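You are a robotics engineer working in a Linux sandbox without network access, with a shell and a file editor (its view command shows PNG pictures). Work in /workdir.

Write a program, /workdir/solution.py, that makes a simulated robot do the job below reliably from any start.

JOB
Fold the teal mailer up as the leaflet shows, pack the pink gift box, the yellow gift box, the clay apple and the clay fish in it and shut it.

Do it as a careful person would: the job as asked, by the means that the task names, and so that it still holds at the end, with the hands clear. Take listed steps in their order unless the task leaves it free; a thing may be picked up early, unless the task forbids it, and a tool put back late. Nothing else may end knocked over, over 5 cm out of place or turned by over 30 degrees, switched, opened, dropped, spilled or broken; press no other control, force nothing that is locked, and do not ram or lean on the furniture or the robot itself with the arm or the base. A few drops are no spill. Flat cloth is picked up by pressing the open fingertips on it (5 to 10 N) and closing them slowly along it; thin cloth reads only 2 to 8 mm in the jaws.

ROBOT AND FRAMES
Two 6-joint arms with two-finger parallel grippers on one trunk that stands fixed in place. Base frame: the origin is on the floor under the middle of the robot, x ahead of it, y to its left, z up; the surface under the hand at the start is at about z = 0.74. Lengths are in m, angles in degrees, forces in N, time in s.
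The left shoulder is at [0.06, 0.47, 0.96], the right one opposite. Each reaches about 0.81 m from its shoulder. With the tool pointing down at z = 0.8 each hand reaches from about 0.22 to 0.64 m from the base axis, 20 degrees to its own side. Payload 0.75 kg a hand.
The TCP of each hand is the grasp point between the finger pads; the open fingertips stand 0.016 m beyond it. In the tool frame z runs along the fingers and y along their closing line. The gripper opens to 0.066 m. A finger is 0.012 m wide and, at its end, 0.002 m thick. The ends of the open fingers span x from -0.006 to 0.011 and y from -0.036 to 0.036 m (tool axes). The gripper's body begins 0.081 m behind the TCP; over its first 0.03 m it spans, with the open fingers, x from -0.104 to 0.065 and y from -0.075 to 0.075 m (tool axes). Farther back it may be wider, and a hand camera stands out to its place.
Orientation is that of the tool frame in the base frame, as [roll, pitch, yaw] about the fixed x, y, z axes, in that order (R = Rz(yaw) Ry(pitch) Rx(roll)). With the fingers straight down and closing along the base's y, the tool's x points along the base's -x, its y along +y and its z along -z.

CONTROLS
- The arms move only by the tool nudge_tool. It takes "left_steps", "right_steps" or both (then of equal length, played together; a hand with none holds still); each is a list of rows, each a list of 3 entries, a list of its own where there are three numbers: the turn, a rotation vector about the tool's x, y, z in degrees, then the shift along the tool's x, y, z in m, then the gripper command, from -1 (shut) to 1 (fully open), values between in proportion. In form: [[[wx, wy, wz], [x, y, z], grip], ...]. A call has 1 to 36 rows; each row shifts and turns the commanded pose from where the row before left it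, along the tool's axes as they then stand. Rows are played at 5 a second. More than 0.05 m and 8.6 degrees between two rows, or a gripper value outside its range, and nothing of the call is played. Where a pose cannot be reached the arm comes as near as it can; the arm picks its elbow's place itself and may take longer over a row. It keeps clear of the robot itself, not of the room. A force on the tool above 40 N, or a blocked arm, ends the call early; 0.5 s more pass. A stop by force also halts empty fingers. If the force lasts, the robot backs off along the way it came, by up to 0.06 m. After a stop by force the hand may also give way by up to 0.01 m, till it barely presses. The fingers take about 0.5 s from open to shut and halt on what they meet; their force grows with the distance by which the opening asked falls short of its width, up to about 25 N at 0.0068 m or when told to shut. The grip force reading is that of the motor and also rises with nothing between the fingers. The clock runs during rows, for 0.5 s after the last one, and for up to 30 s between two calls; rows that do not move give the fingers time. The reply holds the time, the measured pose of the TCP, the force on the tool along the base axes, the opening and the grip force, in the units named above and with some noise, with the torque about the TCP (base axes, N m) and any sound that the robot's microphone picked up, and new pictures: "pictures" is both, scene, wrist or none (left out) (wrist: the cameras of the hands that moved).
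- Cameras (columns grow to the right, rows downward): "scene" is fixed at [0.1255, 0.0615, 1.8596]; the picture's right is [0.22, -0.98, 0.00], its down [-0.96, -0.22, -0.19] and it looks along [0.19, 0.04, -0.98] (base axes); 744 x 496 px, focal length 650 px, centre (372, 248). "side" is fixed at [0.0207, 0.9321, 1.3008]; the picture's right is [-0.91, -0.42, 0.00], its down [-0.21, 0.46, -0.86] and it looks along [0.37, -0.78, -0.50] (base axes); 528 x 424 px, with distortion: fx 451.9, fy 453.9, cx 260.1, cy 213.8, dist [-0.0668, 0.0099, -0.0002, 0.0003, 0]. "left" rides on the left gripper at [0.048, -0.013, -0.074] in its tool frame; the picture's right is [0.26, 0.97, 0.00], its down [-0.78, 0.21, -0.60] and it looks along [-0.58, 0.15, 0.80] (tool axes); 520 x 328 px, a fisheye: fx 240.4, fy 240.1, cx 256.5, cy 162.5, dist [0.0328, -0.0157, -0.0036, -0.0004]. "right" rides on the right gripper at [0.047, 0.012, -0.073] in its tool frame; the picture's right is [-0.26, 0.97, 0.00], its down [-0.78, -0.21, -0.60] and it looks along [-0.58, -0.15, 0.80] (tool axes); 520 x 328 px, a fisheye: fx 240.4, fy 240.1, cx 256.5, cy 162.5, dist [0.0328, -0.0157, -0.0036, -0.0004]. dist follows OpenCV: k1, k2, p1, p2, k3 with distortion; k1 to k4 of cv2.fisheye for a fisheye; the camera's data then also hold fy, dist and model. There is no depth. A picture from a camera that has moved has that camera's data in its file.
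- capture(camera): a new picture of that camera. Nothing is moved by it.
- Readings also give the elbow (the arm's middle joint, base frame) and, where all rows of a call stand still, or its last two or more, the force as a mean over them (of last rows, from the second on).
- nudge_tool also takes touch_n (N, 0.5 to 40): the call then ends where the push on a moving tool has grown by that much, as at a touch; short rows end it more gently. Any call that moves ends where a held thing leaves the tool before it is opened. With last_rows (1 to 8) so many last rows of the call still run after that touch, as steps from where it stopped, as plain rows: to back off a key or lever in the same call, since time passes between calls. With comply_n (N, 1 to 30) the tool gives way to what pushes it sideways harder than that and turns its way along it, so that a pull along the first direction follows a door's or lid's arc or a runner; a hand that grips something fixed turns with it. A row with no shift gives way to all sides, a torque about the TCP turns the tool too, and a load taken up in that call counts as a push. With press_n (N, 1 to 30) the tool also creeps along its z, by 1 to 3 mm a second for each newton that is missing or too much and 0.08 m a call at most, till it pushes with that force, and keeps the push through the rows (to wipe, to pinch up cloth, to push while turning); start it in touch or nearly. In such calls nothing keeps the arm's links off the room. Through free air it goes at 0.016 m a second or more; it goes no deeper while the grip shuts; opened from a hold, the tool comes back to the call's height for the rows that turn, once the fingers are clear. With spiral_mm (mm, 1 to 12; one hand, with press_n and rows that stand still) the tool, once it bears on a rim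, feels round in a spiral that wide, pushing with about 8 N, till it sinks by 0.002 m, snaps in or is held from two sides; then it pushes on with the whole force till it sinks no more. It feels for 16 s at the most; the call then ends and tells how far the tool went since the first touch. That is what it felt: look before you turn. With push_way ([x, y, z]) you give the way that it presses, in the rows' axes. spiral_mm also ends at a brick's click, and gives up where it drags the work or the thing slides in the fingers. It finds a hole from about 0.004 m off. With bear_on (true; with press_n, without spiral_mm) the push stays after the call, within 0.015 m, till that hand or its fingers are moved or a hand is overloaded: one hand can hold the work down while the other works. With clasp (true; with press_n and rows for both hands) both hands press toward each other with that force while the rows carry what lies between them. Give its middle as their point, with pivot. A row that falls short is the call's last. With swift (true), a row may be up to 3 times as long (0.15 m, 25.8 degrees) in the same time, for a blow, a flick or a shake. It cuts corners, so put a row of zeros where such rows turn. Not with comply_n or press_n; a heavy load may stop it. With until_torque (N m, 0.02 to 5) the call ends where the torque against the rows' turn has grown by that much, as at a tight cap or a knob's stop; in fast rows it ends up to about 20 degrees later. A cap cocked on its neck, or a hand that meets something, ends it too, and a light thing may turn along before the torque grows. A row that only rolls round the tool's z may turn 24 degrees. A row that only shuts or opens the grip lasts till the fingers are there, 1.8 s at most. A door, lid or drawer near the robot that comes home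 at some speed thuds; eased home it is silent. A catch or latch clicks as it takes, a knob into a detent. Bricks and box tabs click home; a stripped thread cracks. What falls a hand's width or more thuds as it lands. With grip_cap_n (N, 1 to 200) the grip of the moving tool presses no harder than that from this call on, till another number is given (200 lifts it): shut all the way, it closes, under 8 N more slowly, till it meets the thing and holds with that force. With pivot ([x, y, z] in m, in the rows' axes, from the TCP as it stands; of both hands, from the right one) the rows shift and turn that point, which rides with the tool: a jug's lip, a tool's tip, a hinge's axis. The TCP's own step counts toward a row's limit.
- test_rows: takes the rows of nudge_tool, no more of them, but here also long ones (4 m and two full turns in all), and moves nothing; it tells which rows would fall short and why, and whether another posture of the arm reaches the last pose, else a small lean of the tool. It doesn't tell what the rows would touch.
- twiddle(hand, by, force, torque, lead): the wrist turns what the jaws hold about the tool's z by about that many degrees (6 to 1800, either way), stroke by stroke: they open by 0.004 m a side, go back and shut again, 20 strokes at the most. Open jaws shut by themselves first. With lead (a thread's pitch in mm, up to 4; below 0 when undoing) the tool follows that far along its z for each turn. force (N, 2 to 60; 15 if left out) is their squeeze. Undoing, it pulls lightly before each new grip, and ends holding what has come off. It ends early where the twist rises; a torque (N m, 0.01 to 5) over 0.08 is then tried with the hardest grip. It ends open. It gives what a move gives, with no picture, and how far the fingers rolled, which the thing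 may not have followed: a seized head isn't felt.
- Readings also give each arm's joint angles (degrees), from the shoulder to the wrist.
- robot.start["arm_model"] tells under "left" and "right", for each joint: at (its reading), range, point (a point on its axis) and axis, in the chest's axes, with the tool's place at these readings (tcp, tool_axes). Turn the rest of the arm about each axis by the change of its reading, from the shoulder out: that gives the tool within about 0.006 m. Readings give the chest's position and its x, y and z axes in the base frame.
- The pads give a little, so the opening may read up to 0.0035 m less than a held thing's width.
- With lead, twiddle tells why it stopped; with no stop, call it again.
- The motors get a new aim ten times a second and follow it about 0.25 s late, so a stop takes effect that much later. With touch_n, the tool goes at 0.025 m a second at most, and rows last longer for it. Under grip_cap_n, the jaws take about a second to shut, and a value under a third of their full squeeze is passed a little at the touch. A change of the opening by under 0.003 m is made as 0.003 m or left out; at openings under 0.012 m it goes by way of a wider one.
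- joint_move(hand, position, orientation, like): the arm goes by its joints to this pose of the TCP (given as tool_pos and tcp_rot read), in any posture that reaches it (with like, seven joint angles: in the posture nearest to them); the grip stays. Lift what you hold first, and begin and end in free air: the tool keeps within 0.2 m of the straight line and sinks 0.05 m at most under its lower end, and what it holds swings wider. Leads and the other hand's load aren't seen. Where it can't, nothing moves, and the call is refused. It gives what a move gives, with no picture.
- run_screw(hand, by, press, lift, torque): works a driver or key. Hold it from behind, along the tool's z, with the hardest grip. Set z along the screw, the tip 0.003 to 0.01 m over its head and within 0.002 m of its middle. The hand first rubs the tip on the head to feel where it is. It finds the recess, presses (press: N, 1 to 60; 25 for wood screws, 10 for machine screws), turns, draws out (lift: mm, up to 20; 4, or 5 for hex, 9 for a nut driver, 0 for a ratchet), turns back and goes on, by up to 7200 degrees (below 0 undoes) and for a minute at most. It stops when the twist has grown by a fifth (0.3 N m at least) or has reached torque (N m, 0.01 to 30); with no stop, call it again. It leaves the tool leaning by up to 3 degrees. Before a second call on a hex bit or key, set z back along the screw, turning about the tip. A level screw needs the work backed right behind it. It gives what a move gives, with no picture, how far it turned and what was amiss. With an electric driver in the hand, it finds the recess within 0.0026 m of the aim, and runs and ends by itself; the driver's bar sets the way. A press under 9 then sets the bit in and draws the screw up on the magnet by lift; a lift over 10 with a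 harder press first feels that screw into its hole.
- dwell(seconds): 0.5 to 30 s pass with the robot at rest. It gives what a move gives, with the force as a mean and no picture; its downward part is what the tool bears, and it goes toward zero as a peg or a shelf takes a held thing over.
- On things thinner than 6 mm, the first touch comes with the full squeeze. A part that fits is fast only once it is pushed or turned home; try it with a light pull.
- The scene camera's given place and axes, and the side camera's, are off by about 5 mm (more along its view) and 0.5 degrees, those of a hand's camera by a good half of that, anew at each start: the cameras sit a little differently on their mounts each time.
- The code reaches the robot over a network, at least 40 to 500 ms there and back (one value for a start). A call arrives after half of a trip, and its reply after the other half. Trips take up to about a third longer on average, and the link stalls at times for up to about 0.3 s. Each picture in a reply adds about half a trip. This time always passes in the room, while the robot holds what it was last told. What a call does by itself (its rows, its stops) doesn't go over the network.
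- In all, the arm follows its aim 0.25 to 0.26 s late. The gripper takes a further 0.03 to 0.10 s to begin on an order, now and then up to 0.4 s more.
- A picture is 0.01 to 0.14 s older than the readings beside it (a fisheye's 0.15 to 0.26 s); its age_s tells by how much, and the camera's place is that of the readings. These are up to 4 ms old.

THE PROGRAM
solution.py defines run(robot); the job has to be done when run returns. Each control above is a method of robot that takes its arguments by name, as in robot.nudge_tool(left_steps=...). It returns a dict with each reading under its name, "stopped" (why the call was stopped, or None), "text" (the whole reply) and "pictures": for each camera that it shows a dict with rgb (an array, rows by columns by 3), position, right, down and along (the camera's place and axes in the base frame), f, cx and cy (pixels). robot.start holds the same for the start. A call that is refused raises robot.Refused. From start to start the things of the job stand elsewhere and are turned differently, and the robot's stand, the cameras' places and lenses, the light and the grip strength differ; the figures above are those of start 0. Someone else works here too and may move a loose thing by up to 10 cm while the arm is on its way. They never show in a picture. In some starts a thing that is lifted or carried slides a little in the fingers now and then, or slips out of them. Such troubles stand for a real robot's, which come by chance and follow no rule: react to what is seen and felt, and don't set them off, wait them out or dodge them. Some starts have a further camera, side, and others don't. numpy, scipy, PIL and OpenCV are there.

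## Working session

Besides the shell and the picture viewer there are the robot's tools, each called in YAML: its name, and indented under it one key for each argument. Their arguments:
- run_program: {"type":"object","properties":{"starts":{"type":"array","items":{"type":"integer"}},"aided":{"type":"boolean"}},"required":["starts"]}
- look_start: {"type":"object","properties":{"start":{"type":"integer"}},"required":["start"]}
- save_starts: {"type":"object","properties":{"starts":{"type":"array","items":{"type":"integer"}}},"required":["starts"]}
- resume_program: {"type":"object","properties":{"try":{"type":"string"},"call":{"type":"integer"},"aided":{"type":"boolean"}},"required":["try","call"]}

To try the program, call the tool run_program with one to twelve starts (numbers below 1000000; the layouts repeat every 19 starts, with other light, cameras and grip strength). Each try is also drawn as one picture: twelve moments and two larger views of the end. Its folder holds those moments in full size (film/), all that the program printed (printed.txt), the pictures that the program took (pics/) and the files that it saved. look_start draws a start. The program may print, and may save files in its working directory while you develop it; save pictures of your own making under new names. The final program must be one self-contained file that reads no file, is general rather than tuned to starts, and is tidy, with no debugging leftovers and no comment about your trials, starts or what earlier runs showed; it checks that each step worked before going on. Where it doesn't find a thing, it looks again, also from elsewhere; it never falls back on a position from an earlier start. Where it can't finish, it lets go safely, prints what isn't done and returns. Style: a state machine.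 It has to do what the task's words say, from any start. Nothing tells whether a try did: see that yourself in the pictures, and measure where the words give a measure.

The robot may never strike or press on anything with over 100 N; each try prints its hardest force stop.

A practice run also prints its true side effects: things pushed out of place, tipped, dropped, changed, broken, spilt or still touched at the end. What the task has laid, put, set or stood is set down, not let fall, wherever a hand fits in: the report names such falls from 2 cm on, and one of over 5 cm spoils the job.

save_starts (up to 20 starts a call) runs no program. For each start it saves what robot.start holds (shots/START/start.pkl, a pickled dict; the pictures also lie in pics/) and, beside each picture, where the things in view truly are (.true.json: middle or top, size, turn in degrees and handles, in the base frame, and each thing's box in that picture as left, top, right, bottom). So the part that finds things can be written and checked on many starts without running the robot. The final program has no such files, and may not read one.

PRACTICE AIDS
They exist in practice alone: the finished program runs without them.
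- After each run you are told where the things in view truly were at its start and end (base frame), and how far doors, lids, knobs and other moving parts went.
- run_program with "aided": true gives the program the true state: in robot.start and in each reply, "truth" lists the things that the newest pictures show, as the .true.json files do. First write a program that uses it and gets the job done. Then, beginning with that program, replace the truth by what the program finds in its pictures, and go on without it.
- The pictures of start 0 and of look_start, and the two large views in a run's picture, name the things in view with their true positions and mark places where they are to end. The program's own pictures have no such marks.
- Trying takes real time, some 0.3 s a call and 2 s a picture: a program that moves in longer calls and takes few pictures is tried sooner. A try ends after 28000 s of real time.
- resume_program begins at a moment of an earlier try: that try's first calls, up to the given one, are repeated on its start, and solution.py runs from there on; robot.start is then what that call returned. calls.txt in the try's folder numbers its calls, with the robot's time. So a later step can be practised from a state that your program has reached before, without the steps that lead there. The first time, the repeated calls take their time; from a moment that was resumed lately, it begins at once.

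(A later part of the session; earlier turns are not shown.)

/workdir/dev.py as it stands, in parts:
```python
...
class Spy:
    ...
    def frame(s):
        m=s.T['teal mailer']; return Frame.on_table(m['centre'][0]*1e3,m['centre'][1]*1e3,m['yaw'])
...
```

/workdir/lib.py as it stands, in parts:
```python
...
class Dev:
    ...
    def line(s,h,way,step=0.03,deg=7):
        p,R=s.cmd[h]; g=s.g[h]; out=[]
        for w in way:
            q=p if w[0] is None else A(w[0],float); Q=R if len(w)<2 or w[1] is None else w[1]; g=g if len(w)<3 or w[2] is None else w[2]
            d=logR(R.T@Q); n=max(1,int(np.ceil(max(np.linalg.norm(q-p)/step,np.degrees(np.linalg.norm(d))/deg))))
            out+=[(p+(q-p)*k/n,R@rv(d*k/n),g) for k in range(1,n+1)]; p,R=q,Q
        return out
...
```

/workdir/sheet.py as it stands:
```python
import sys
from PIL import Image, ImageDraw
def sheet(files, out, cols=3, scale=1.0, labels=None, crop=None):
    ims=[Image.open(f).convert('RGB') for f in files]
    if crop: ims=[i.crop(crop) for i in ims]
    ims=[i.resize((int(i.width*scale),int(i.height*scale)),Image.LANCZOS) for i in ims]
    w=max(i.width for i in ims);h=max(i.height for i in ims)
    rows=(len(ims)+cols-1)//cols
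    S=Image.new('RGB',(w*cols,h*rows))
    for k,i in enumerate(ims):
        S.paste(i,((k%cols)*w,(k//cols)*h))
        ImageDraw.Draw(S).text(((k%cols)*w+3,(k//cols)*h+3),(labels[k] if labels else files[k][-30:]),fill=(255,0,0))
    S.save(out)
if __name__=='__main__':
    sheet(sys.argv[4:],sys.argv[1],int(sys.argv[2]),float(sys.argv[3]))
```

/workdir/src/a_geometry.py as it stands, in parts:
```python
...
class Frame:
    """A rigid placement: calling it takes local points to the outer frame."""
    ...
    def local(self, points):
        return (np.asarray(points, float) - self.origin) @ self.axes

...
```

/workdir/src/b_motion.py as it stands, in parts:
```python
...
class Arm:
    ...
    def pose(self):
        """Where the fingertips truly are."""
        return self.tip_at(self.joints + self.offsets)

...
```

View /workdir/view/p.png

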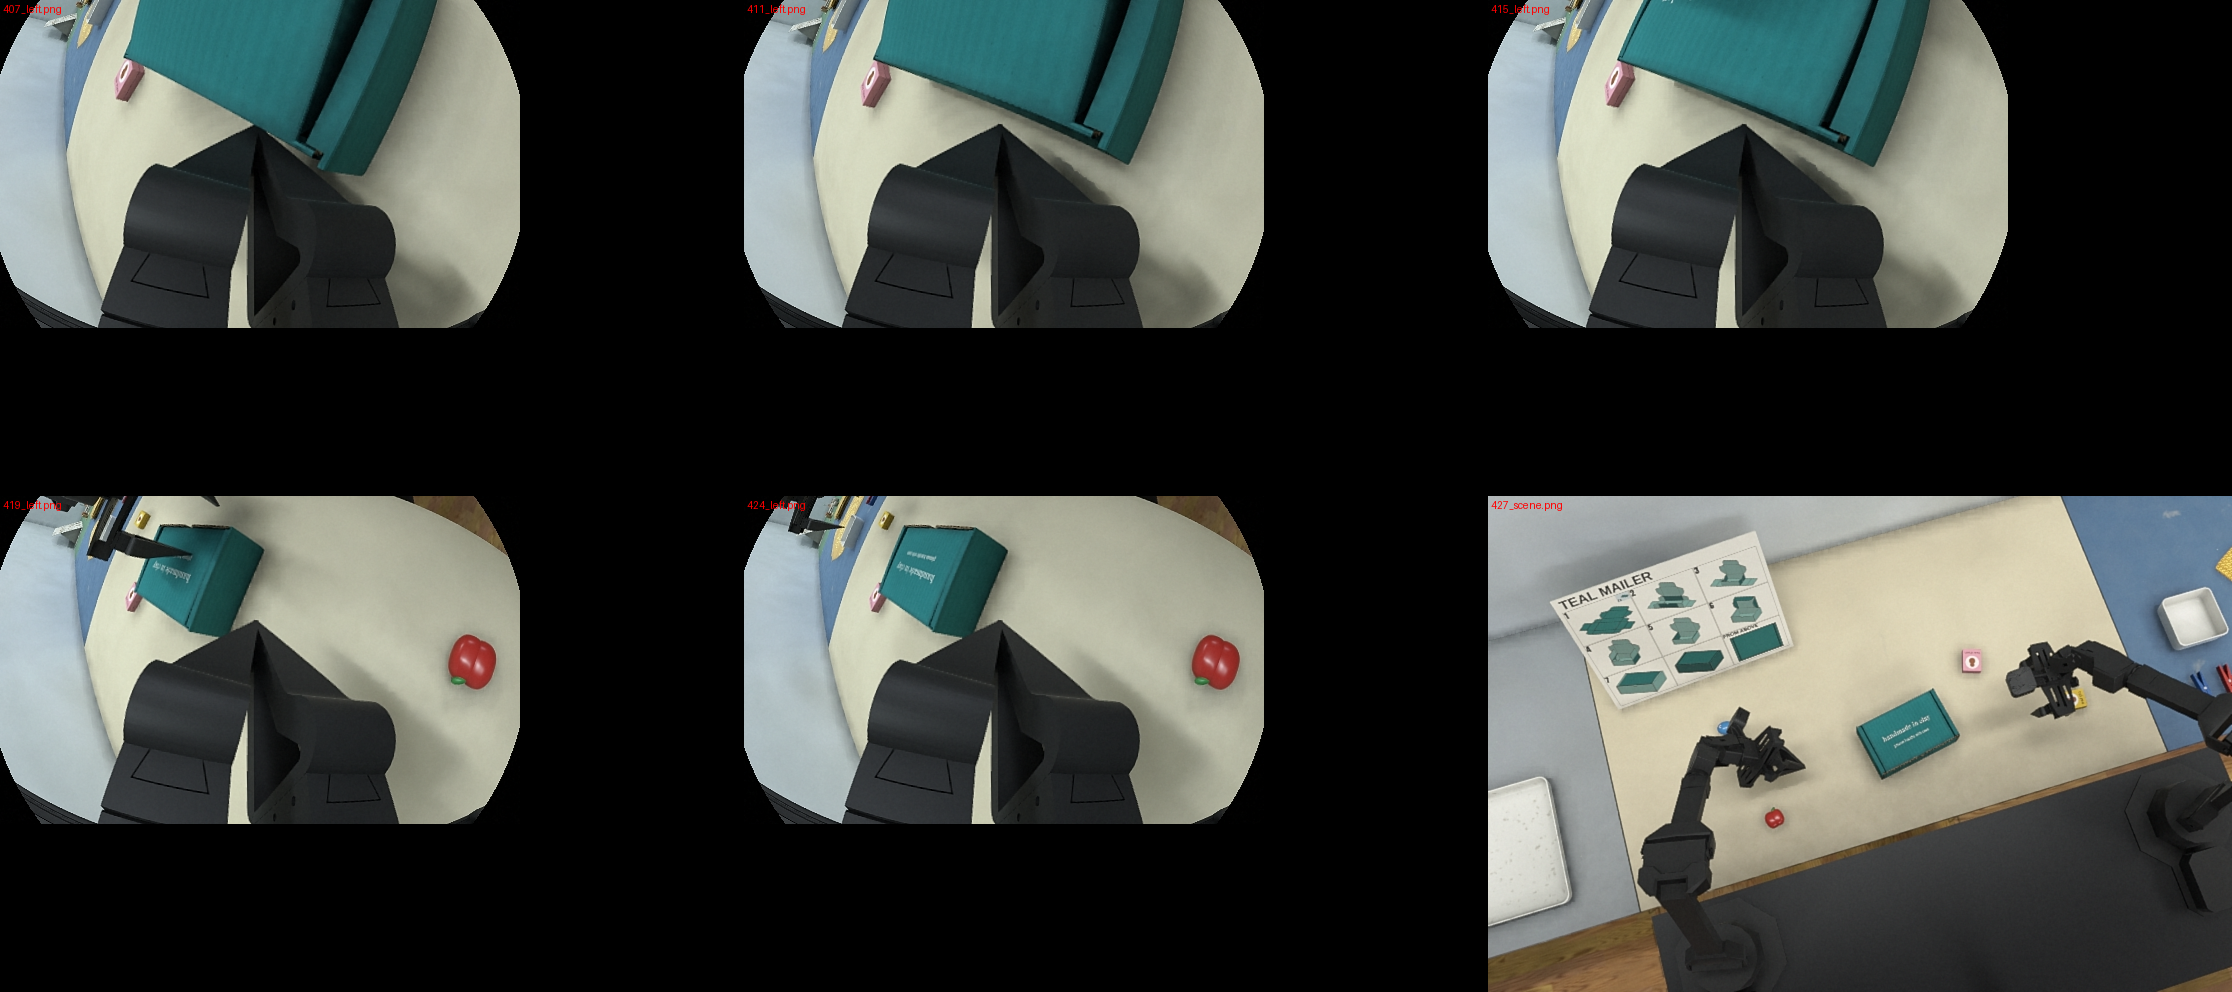

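```bash
cd /workdir && cat vis.py an2.py an4.py; ls shots/0 shots/0/pics; python3 - <<'E'
import pickle
s=pickle.load(open('/workdir/shots/0/start.pkl','rb'))
print(s.keys())
for k,p in s['pictures'].items(): print(k,{a:(b if a!='rgb' else b.shape) for a,b in p.items()})
E
```

```text
from lib import *
from scipy.ndimage import map_coordinates
from scipy.optimize import least_squares
TH=0.003
HALF=[(11,-117.5),(90,-117.5),(90,-116),(120,-113.5),(144,-99.5),(144,-65),None,(146,-60),(152.3,-60),None,(153,-56),(215.7,-53),(215.7,-44),None,(215.7,-18),(215.7,18),None,(215.7,44),(215.7,53),(153,56),None,(152.3,60),(146,60),None,(144,65),(144,99.5),(120,113.5),(90,116),None,
(92,123.5),(102,129.7),(114,140.6),(124,155.4),(132,169.6),(132,208.6),(83,225.4),None,(77,235),(77,266),(75,275),(67,283.5),(57,285.8),(0,285.8)]
def outline(ds=4):
    P=[];N=[];I=[]
    for sg in(1,-1):
        for i,(a,b) in enumerate(zip(HALF,HALF[1:])):
            if a is None or b is None: continue
            a,b=A(a,float),A(b,float); L=np.linalg.norm(b-a)
            if L<5: continue
            t=(b-a)/L; n=max(1,int((L-3)/ds))
            for k in range(n):
                P.append((a+t*(1.5+(L-3)*(k+.5)/n))*[sg,1]); N.append(A([t[1],-t[0]])*[sg,1]); I.append(i)
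    return np.c_[A(P)/1e3,np.zeros(len(P))],np.c_[A(N),np.zeros(len(N))],A(I)
OP,ON,OI=outline()
def tealness(rgb):
    f=cv2.GaussianBlur(rgb.astype(np.float32),(0,0),0.8); r,g,b=f[...,0],f[...,1],f[...,2]
    return ((g+b)/2-r)/((g+b)/2+r+25)
def edges(c,T,pc,Rc,reach):
    """pc,Rc camera in the mailer frame"""
    P=OP.copy(); P[:,2]=np.where(((pc-P)*ON).sum(1)>0,0,TH)
    X=(P-pc)@Rc; a=proj_c(c,X); tn=proj_c(c,(P+np.cross([0,0,1],ON)*1e-3-pc)@Rc)-a; b=proj_c(c,(P+ON*1e-3-pc)@Rc)-a
    n=np.c_[tn[:,1],-tn[:,0]]; n/=np.linalg.norm(n,axis=1)[:,None]; n*=np.sign((n*b).sum(1))[:,None]
    H,Wd=T.shape; s=np.arange(-reach-4,reach+4.01,0.5); q=a[:,None]+n[:,None]*s[None,:,None]-0.5
    t=map_coordinates(T,[q[...,1],q[...,0]],order=1,cval=0); R=map_coordinates(c['rgb'][...,0].astype(np.float32),[q[...,1],q[...,0]],order=1,cval=0)
    k=np.arange(8,len(s)-8); ok=(t[:,k-6]>0.13)&(t[:,k+6]<0.04)&(R[:,k+6]>R[:,k-6]+35)&(R[:,k+6]>70)
    sc=np.where(ok,(R[:,k+2]-R[:,k-2])/(1+(s[k]/(reach+1))**2),0); j=k[sc.argmax(1)]; good=(sc.max(1)>10)&(X[:,2]>0.01)
    i=np.arange(len(j)); w=np.stack([R[i,j+m] for m in range(-6,7)],1); g=np.maximum(np.diff(w,axis=1),0)**2
    off=s[j]+(g*(np.arange(-5.5,6)*.5)).sum(1)/(g.sum(1)+1e-9)
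    return P[good],(a+n*off[:,None])[good],n[good],np.flatnonzero(good)
def fitcam(c,pc,Rc,reaches=(30,20,12,6,3,3),dbg=None):
    T=tealness(c['rgb'])
    for reach in reaches:
        P,q,n,idx=edges(c,T,pc,Rc,reach)
        if len(P)<15: return None
        f=lambda x:np.r_[((proj_c(c,(P-pc-x[:3])@(rv(x[3:])@Rc))-q)*n).sum(1),x[:3]*reach*10,x[3:]*reach]
        r=least_squares(f,np.zeros(6),loss='soft_l1' if reach>6 else 'cauchy',f_scale=max(0.5,reach/6),x_scale=[.01]*3+[.05]*3); x=r.x; pc=pc+x[:3]; Rc=rv(x[3:])@Rc
    e=r.fun[:len(P)]
    return dict(p=pc,R=Rc,n=len(P),rms=np.sqrt(np.mean(np.minimum(e*e,4))),P=P,q=q,nn=n,idx=idx,e=e,J=r.jac[:len(P)])
from vis import *
from kin import *
import sys
np.set_printoptions(linewidth=200,suppress=True,precision=2)
for run in sys.argv[1:]:
  st,o,M,out=pickle.load(open(f'runs/{run}/fit.pkl','rb'))
  for h in('right','left'):
    K=Kin(st,h); D=[x for x in out if x[0]==h and x[3]['rms']<0.4]
    Q=[np.radians(x[1][h+'_joint angles'])[J6] for x in D]; G=[K.grav(q) for q in Q]
    fe=[(np.linalg.norm(K.fk(q)[0]-x[1][h+'_tool_pos'])*1e3) for q,x in zip(Q,D)]
    print(run,h,'fk err',np.round(np.max(fe),1))
    def res(x,mode):
        e=[]
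        for (hh,l,c,f),q,g in zip(D,Q,G):
            p,R=A(l[h+'_tool_pos']),rpy(l[h+'_tcp_rot']); a,B,_,_=K.fk(q)
            dq=x[:6]+(mode>0)*x[15:21]*g+(mode>1)*x[21:27]*np.tanh(g/0.03)
            a2,B2,_,_=K.fk(q+dq); dR=B2@B.T; p2=a2+dR@(p-a); R2=dR@R
            pc=p2+R2@(R.T@(c['position']-p)+x[6:9]); Rc=R2@rv(x[9:12])@R.T@camR(c)
            M2=rv([0,0,x[14]])@M; tp=o+np.r_[x[12:14],0]+M2@f['p']; tR=M2@f['R']
            d=tR@Rc.T
            e.append(np.r_[(tp+d@(p2-pc)-p2)*1e3,np.degrees(logR(d))*3])
        return A(e)
    for mode in(0,1,2):
        sg=np.r_[[.05]*6,[.003]*3,[.005]*3,.0005,.0005,.005,[.02]*6,[.01]*6]
        r=least_squares(lambda x:np.r_[res(x,mode).ravel(),0.5*x/sg],np.zeros(27),x_scale=sg); x=r.x; e=res(x,mode)
        print(' ',mode,'rms',e.std(0)/[1,1,1,3,3,3],'off',np.degrees(x[:6]),'cam',x[6:9]*1e3,np.degrees(x[9:12]))
        if mode: print('       flex',np.degrees(x[15:21]),'lash',np.degrees(x[21:27]))
from dev import *
st=pickle.load(open('shots/14/start.pkl','rb')); arms={s:Arm(s,st) for s in SIDES}
rows=[]; seen=set()
for h in sorted(glob.glob('runs/*/hist.pkl')):
    H=pickle.load(open(h,'rb'))
    for n,d in H.items():
        for s,a in arms.items():
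            if 'last' in d:
                L=d['last']; 
                if a.name+'_tool_pos' not in L: continue
                a.read(L); T=A(L[a.name+'_wrist_torque']); p,R=d['cmd'][a.name]; cmd=Frame(p*1e3,R); q=a.joints; F=a.force
            else:
                x=d['arms'][s]
                if 'torque' not in x: continue
                cmd=Frame(*x['command']); q=x['joints']; F=x['force']; T=x['torque']
            key=(s,tuple(F),tuple(T))
            if key in seen or abs(q[4])<12: continue
            seen.add(key); qc=a.solve(cmd,q)
            if qc is None or np.abs(qc-q).max()<0.01 or np.abs(qc-q).max()>25: continue
            tcp,pts,ln=a.chain(q); tau=-(np.cross(ln,tcp.origin-pts)@F/1e3+ln@T)
            rows.append(np.r_[int(h[5:8]),s,qc-q,tau])
rows=A(rows); print(len(rows))
img=np.full((600,1200,3),255,np.uint8)
for j in range(6):
    x,y=rows[:,2+j],rows[:,8+j]
    r=least_squares(lambda p:p[0]*x+p[1]-y,[1,0],loss='cauchy',f_scale=np.std(y)/5); print(j,'Nm/rad',round(np.degrees(r.x[0]),1),'c',r.x[1].round(3),'med res',np.median(np.abs(r.fun)).round(3),'range',x.min().round(1),x.max().round(1),y.min().round(1),y.max().round(1))
    sx,sy=np.percentile(np.abs(x),99.5),np.percentile(np.abs(y),99.5); ox,oy=200+400*(j%3),150+300*(j//3)
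    cv2.line(img,(ox-190,oy),(ox+190,oy),(0,0,0)); cv2.line(img,(ox,oy-140),(ox,oy+140),(0,0,0)); cv2.putText(img,'j%d %.1fdeg %.2fNm'%(j,sx,sy),(ox-190,oy-125),0,.5,(0,0,0))
    for a_,b_,r_ in zip(x,y,rows): cv2.circle(img,(int(ox+a_/sx*180),int(oy-b_/sy*135)),2,(0,0,255) if r_[0]>=25 else (255,0,0),-1)
cv2.imwrite('view/a.png',img)
good=(np.abs(rows[:,2:8])<[4.5,4,2,1.5,1.5,3]).all(1); R=rows[good]
np.set_printoptions(linewidth=200,precision=2,suppress=True)
for j,edges in enumerate([[-5,-2.5,-1.5,-.8,-.3,0,.3,.8,1.3,2,5],[-4,-1,0,1,2,3,5,7,9,11,14],[-4,-2,-1,0,1,2,3,4,5,7],[-2,-1.1,-.8,-.5,-.2,0,.2,.5,.8,2],[-3,-2,-1.5,-1,-.5,0,.5,1,1.5,3],[-.3,-.15,-.1,-.05,0,.05,.1,.2]]):
    print('j',j)
    for a,b in zip(edges,edges[1:]):
        m=(R[:,8+j]>a)&(R[:,8+j]<=b)
        if m.sum(): print('   tau %.2f n=%d dq %.2f sd %.2f'%(R[m,8+j].mean(),m.sum(),np.median(R[m,2+j]),R[m,2+j].std()))
print(rows[rows[:,0]==25])
shots/0:
pics
start.pkl

shots/0/pics:
000_left.json
000_left.png
000_left.true.json
000_right.json
000_right.png
000_right.true.json
000_scene.json
000_scene.png
000_scene.true.json
000_side.json
000_side.png
000_side.true.json
dict_keys(['stopped', 'text', 'time', 'left_tool_pos', 'left_tcp_rot', 'left_force', 'left_wrist_torque', 'left_grip_width', 'left_finger_force', 'left_joint angles', 'left_elbow', 'right_tool_pos', 'right_tcp_rot', 'right_force', 'right_wrist_torque', 'right_grip_width', 'right_finger_force', 'right_joint angles', 'right_elbow', 'chest position', 'chest axes', 'pictures', 'arm_model'])
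scene {'position': array([0.1255, 0.0615, 1.8596]), 'right': array([ 0.2211, -0.9752,  0.    ]), 'down': array([-0.9567, -0.2169, -0.1942]), 'along': array([ 0.1893,  0.0429, -0.981 ]), 'f': 650.4, 'cx': 372.0, 'cy': 248.0, 'age_s': 0.047, 'rgb': (496, 744, 3)}
right {'position': array([0.2417, 0.0198, 1.017 ]), 'right': array([ 0.2526,  0.9674, -0.0187]), 'down': array([ 0.7817, -0.1927,  0.593 ]), 'along': array([ 0.5701, -0.1644, -0.805 ]), 'f': 240.4, 'cx': 256.5, 'cy': 162.5, 'fy': 240.1, 'dist': array([ 0.0328, -0.0157, -0.0036, -0.0004]), 'model': 'fisheye', 'age_s': 0.201, 'rgb': (328, 520, 3)}
left {'position': array([0.3074, 0.2586, 1.1383]), 'right': array([-0.2519,  0.9677,  0.008 ]), 'down': array([0.7845, 0.1994, 0.5873]), 'along': array([ 0.5667,  0.1542, -0.8093]), 'f': 240.4, 'cx': 256.5, 'cy': 162.5, 'fy': 240.1, 'dist': array([ 0.0328, -0.0157, -0.0036, -0.0004]), 'model': 'fisheye', 'age_s': 0.2, 'rgb': (328, 520, 3)}
side {'position': array([0.0207, 0.9321, 1.3008]), 'right': array([-0.9058, -0.4237,  0.    ]), 'down': array([-0.2136,  0.4566, -0.8637]), 'along': array([ 0.366 , -0.7823, -0.5041]), 'f': 451.9, 'cx': 260.1, 'cy': 213.8, 'fy': 453.9, 'dist': array([-0.0668,  0.0099, -0.0002,  0.0003,  0.    ]), 'model': 'radial', 'age_s': 0.037, 'rgb': (424, 528, 3)}
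```

```bash
cd /workdir && python3 sheet.py view/p.png 4 0.66 $(for i in 0 1 2 3 4 5 6 7 8 9 10 11 12 13 14 15 16 17 18; do ls shots/$i/pics/*scene.png; done); python3 - <<'E'
import json,glob
for i in range(19):
    T={}
    for f in glob.glob(f'/workdir/shots/{i}/pics/*.true.json'):
        j=json.load(open(f)); j=j if isinstance(j,list) else j.get('things',j)
        for t in j: T[t['name']]=t
    o=f'{i:2d} '
    for n in('teal mailer','pink gift box','yellow gift box','clay apple','clay fish'):
        t=T.get(n); o+=(' %s(%4.0f,%4.0f,%4.0f)'%(n.split()[-1][:4] if 'box' not in n else n[:4],t['centre'][0]*1e3,t['centre'][1]*1e3,t['yaw']) if t else ' ?')
    print(o,[k for k in T if 'mailer' not in k and 'gift' not in k and 'clay' not in k])
print(T['clay fish'],T['clay apple'],T['pink gift box'])
E
```

```text
 0  mail( 280, 130,-118) pink( 339,-322, 116) yell( 466,-186,-135) appl( 237, 473, 124) fish( 394, 474, -27) []
 1  mail( 312,  -5, -74) pink( 490,-186, -25) yell( 315,-309,-174) appl( 486, 245, 130) fish( 306, 339, -48) []
 2  mail( 316,  62,-120) pink( 375,-287,-160) yell( 330,-212,  97) appl( 475, 300,  95) fish( 383, 331,  42) []
 3  mail( 373, 160,-148) pink( 254,-170, -65) yell( 418,-205,  73) appl( 268, 448,  15) fish( 536, 398,  -1) []
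 4  mail( 306,  55, -96) pink( 261,-273, -41) yell( 495,-156,  20) appl( 255, 459,-113) fish( 429, 359,  60) []
 5  mail( 337,  62, -95) pink( 441,-215, 115) yell( 326,-275,-135) appl( 236, 359,  95) fish( 346, 360,-124) []
 6  mail( 360,  18,-139) pink( 324,-384,  55) yell( 267,-260, 118) appl( 240, 298, 139) fish( 270, 205, -94) []
 7  mail( 310, -48,-111) pink( 247,-350,-124) yell( 395,-297, -45) appl( 239, 180,  50) fish( 266, 280,-119) []
 8  mail( 415, -21, -23) pink( 422,-298, 158) yell( 630,-199,  81) appl( 310, 287,-110) fish( 316, 164,-129) []
 9  mail( 380,  -7, 170) pink( 381,-416, -94) yell( 562,-183, -11) appl( 405, 289,-147) fish( 532, 198,-173) []
10  mail( 314,-118,-111) pink( 310,-484,-121) yell( 462,-360, -48) appl( 441, 187,  59) fish( 343, 286,  96) []
11  mail( 336,  18, -90) pink( 486,-183,-158) yell( 285,-314,-114) appl( 384, 279,  60) fish( 420, 376,   0) []
12  mail( 372, 114, -65) pink( 324,-205,  35) yell( 521,-113, -40) appl( 339, 405,  70) fish( 538, 432, 118) []
13  mail( 339,-133, -66) pink( 314,-388, 128) yell( 644,-231,-106) appl( 549, 138, 109) fish( 344, 101, 175) []
14  mail( 339,  64, -83) pink( 525,-199,  72) yell( 371,-387,  -4) appl( 308, 327, -77) fish( 536, 374,   1) []
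15  mail( 324,  20,-108) pink( 319,-263, -15) yell( 422,-230,-157) appl( 462, 417,  20) fish( 333, 384, 164) []
16  mail( 371,  41, -53) pink( 325,-202, -48) yell( 449,-263,  71) appl( 441, 424,-122) fish( 401, 333,-168) []
17  mail( 340,  82,-110) pink( 295,-238,  57) yell( 418,-233,-142) appl( 287, 298, 106) fish( 470, 326, -51) []
18  mail( 274, -18, -84) pink( 345,-350,  -4) yell( 246,-304,  23) appl( 337, 325,  31) fish( 405, 235,   6) []
{'name': 'clay fish', 'centre': [0.405, 0.235, 0.75], 'size': [0.029, 0.048, 0.019], 'yaw': 6.0, 'tilt': 0, 'foot_top_z': [0.74, 0.759], 'box': [276, 84, 305, 103]} {'name': 'clay apple', 'centre': [0.337, 0.325, 0.749], 'size': [0.041, 0.038, 0.019], 'yaw': 31.0, 'tilt': 0, 'foot_top_z': [0.74, 0.759], 'box': [342, 59, 369, 86]} {'name': 'pink gift box', 'centre': [0.345, -0.35, 0.749], 'size': [0.042, 0.052, 0.019], 'yaw': -4.0, 'tilt': 0, 'foot_top_z': [0.74, 0.759], 'box': [-2, 4, 30, 49]}
```

View /workdir/view/p.png

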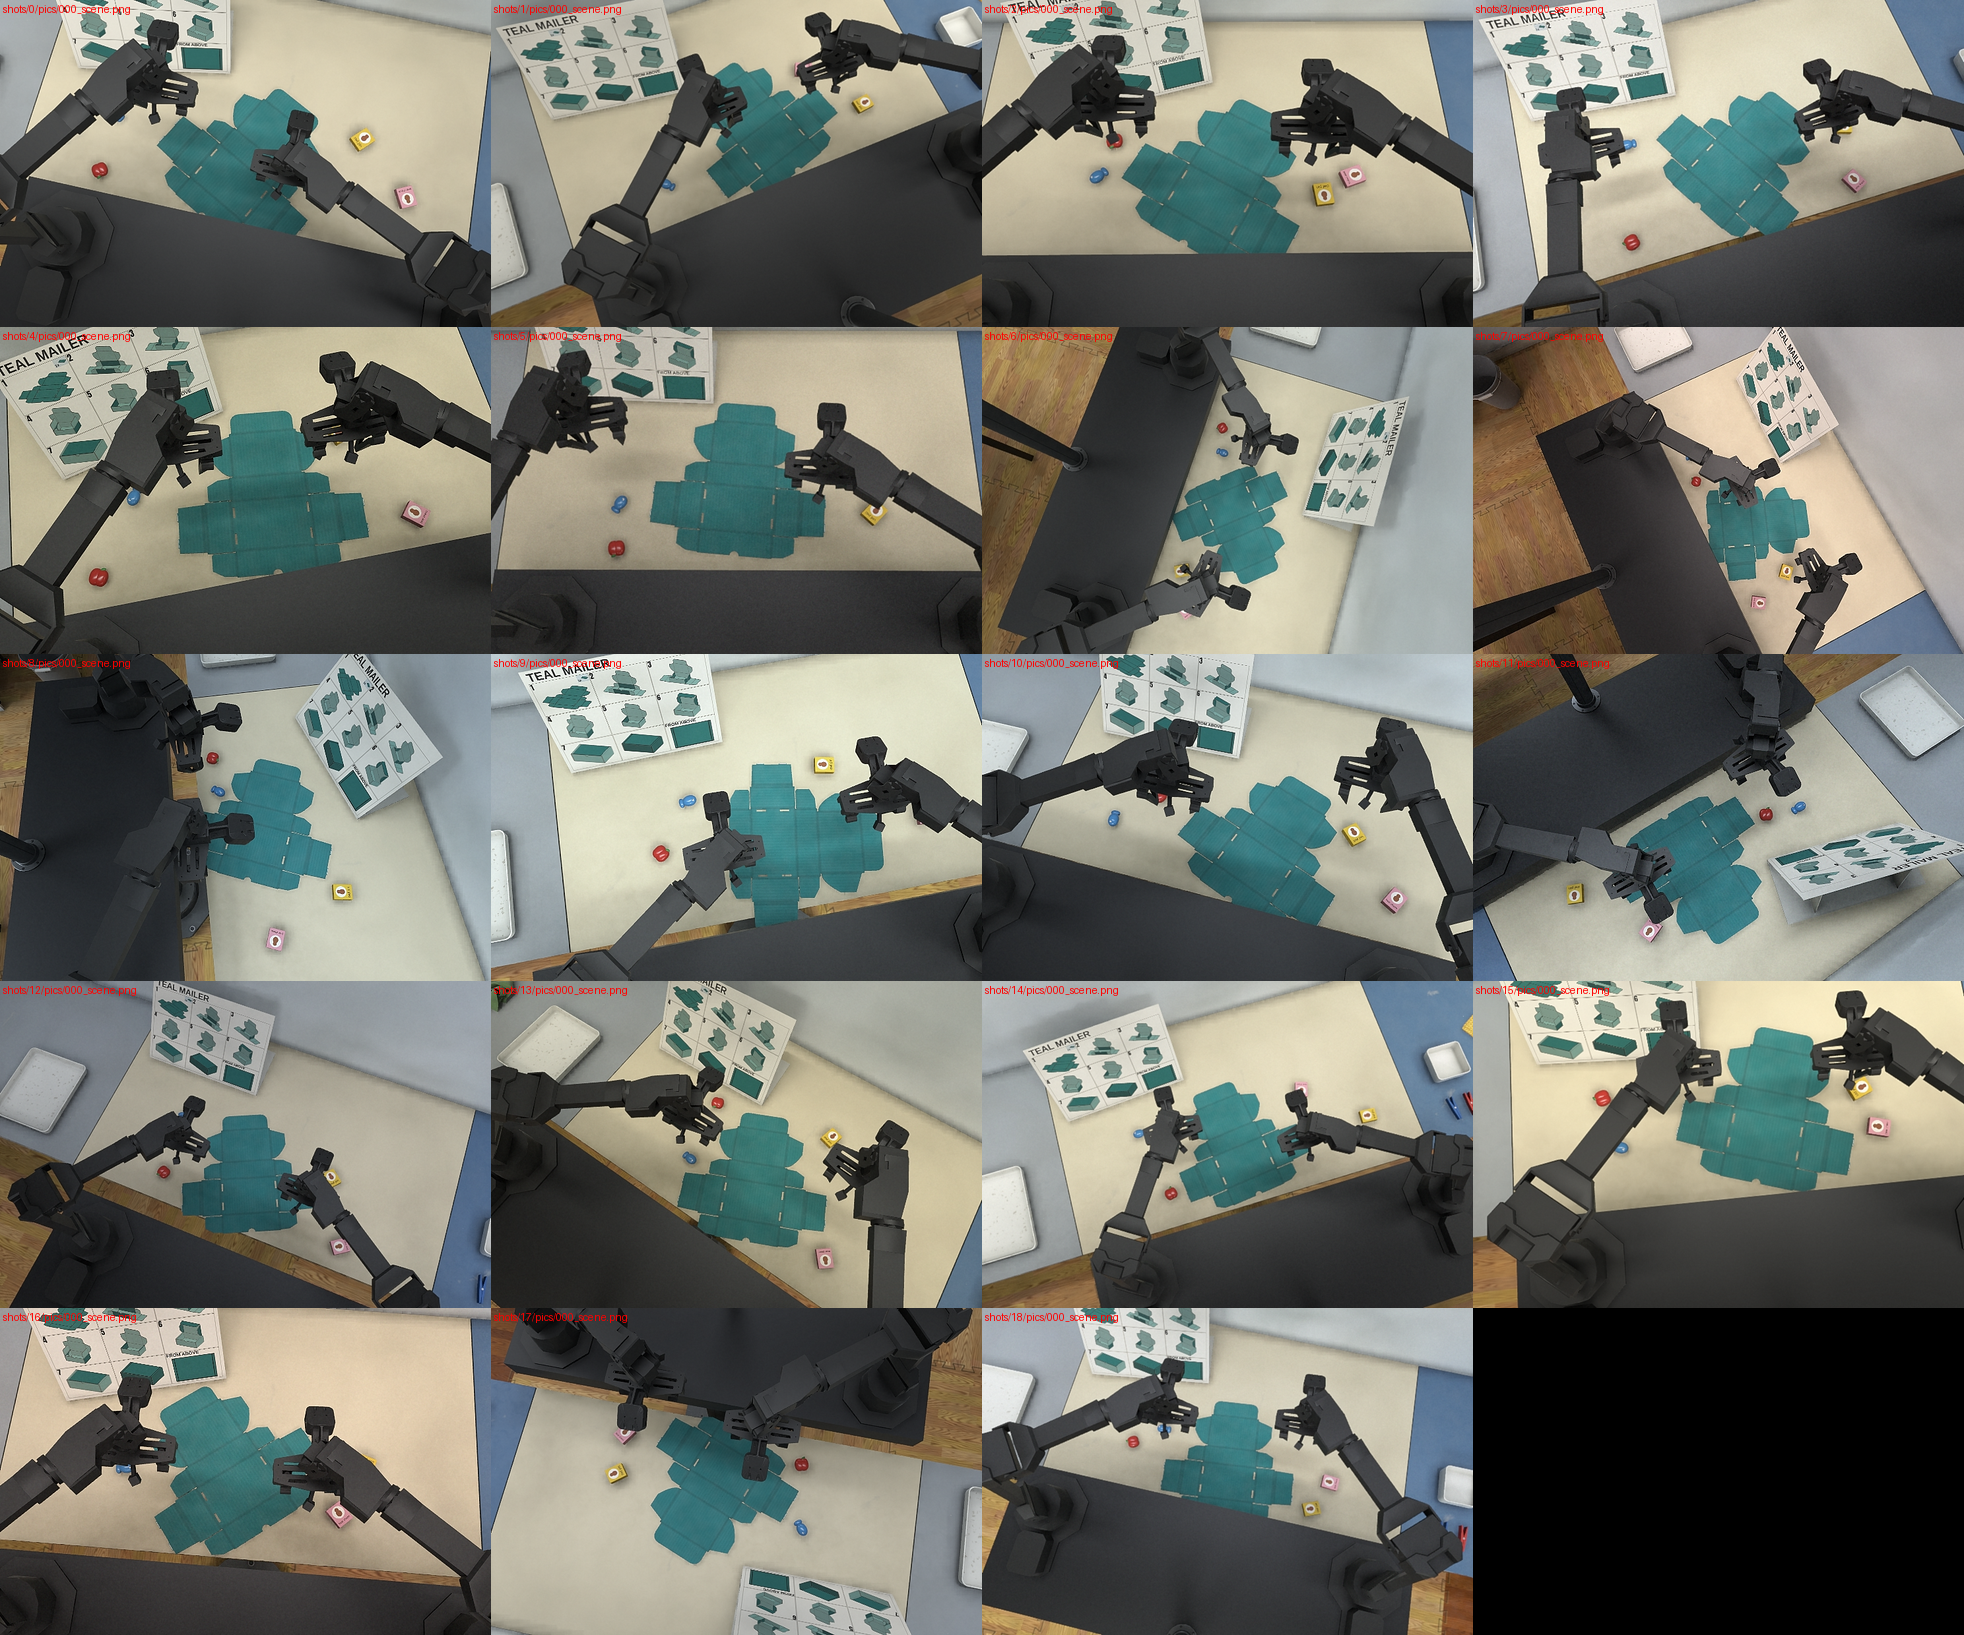

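```bash
cd /workdir && cat > src/c_seeing.py <<'E'


# ---------------------------------------------------------------- pictures

class View:
    """A picture with its lens, and the place of its camera in the base frame."""

    def __init__(self, picture):
        self.rgb = picture["rgb"]
        self.given = Frame(np.array(picture["position"]) * 1000, Rotation.from_matrix(
            np.column_stack([picture["right"], picture["down"], picture["along"]])).as_matrix())
        self.pose = self.given
        self.focal, self.centre = vec(picture["f"], picture.get("fy", picture["f"])), vec(picture["cx"], picture["cy"])
        self.fisheye, self.lens = picture.get("model") == "fisheye", picture.get("dist")

    def project(self, points, pose=None):
        """The columns and rows at which points show; whole numbers are the middles of pixels."""
        p = (pose or self.pose).local(points)
        across = np.hypot(p[..., 0], p[..., 1]) + 1e-9
        if self.fisheye:
            angle = np.minimum(np.arctan2(across, p[..., 2]), 1.35)
            radius = angle * np.polyval([*self.lens[::-1], 1], angle ** 2)
        else:
            radius = across / np.maximum(p[..., 2], 1)
            if self.lens is not None:
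                radius = radius * np.polyval([self.lens[4], self.lens[1], self.lens[0], 1], np.minimum(radius, 1) ** 2)
        return p[..., :2] * (radius / across)[..., None] * self.focal + self.centre - 0.5

    def sample(self, image, points):
        """The values of an image of this view at a grid of points."""
        at = self.project(points).astype(np.float32)
        return cv2.remap(image, at[..., 0], at[..., 1], cv2.INTER_LINEAR)
E
python3 - <<'E'
import sys; sys.path.insert(0,'/workdir')
from dev import *
ims=[]
xs=np.arange(950,100,-3.); ys=np.arange(720,-720,-3.)
G=np.stack([*np.meshgrid(xs,ys,indexing='ij'),np.full((len(xs),len(ys)),740.)],-1)
for i in range(19):
    st=pickle.load(open(f'shots/{i}/start.pkl','rb')); v=View(st['pictures']['scene']); m=v.sample(v.rgb,G)[...,::-1].copy()
    P=lambda x,y:(int((720-y)/3),int((950-x)/3))
    for x in(200,400,600,800): cv2.line(m,P(x,720),P(x,-720),(0,0,255),1)
    for y in(-600,-400,-200,0,200,400,600): cv2.line(m,P(950,y),P(100,y),(0,0,255),1)
    cv2.putText(m,'%d %s f%d %s %s'%(i,v.pose.origin.round(),v.focal[0],v.lens is not None,'side' in st['pictures']),(3,14),0,.45,(0,255,0),1); ims.append(m)
ims.append(m*0); cv2.imwrite('view/p.png',np.vstack([np.hstack(ims[k:k+4]) for k in range(0,20,4)]))
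E
```

```text
(no output)
```

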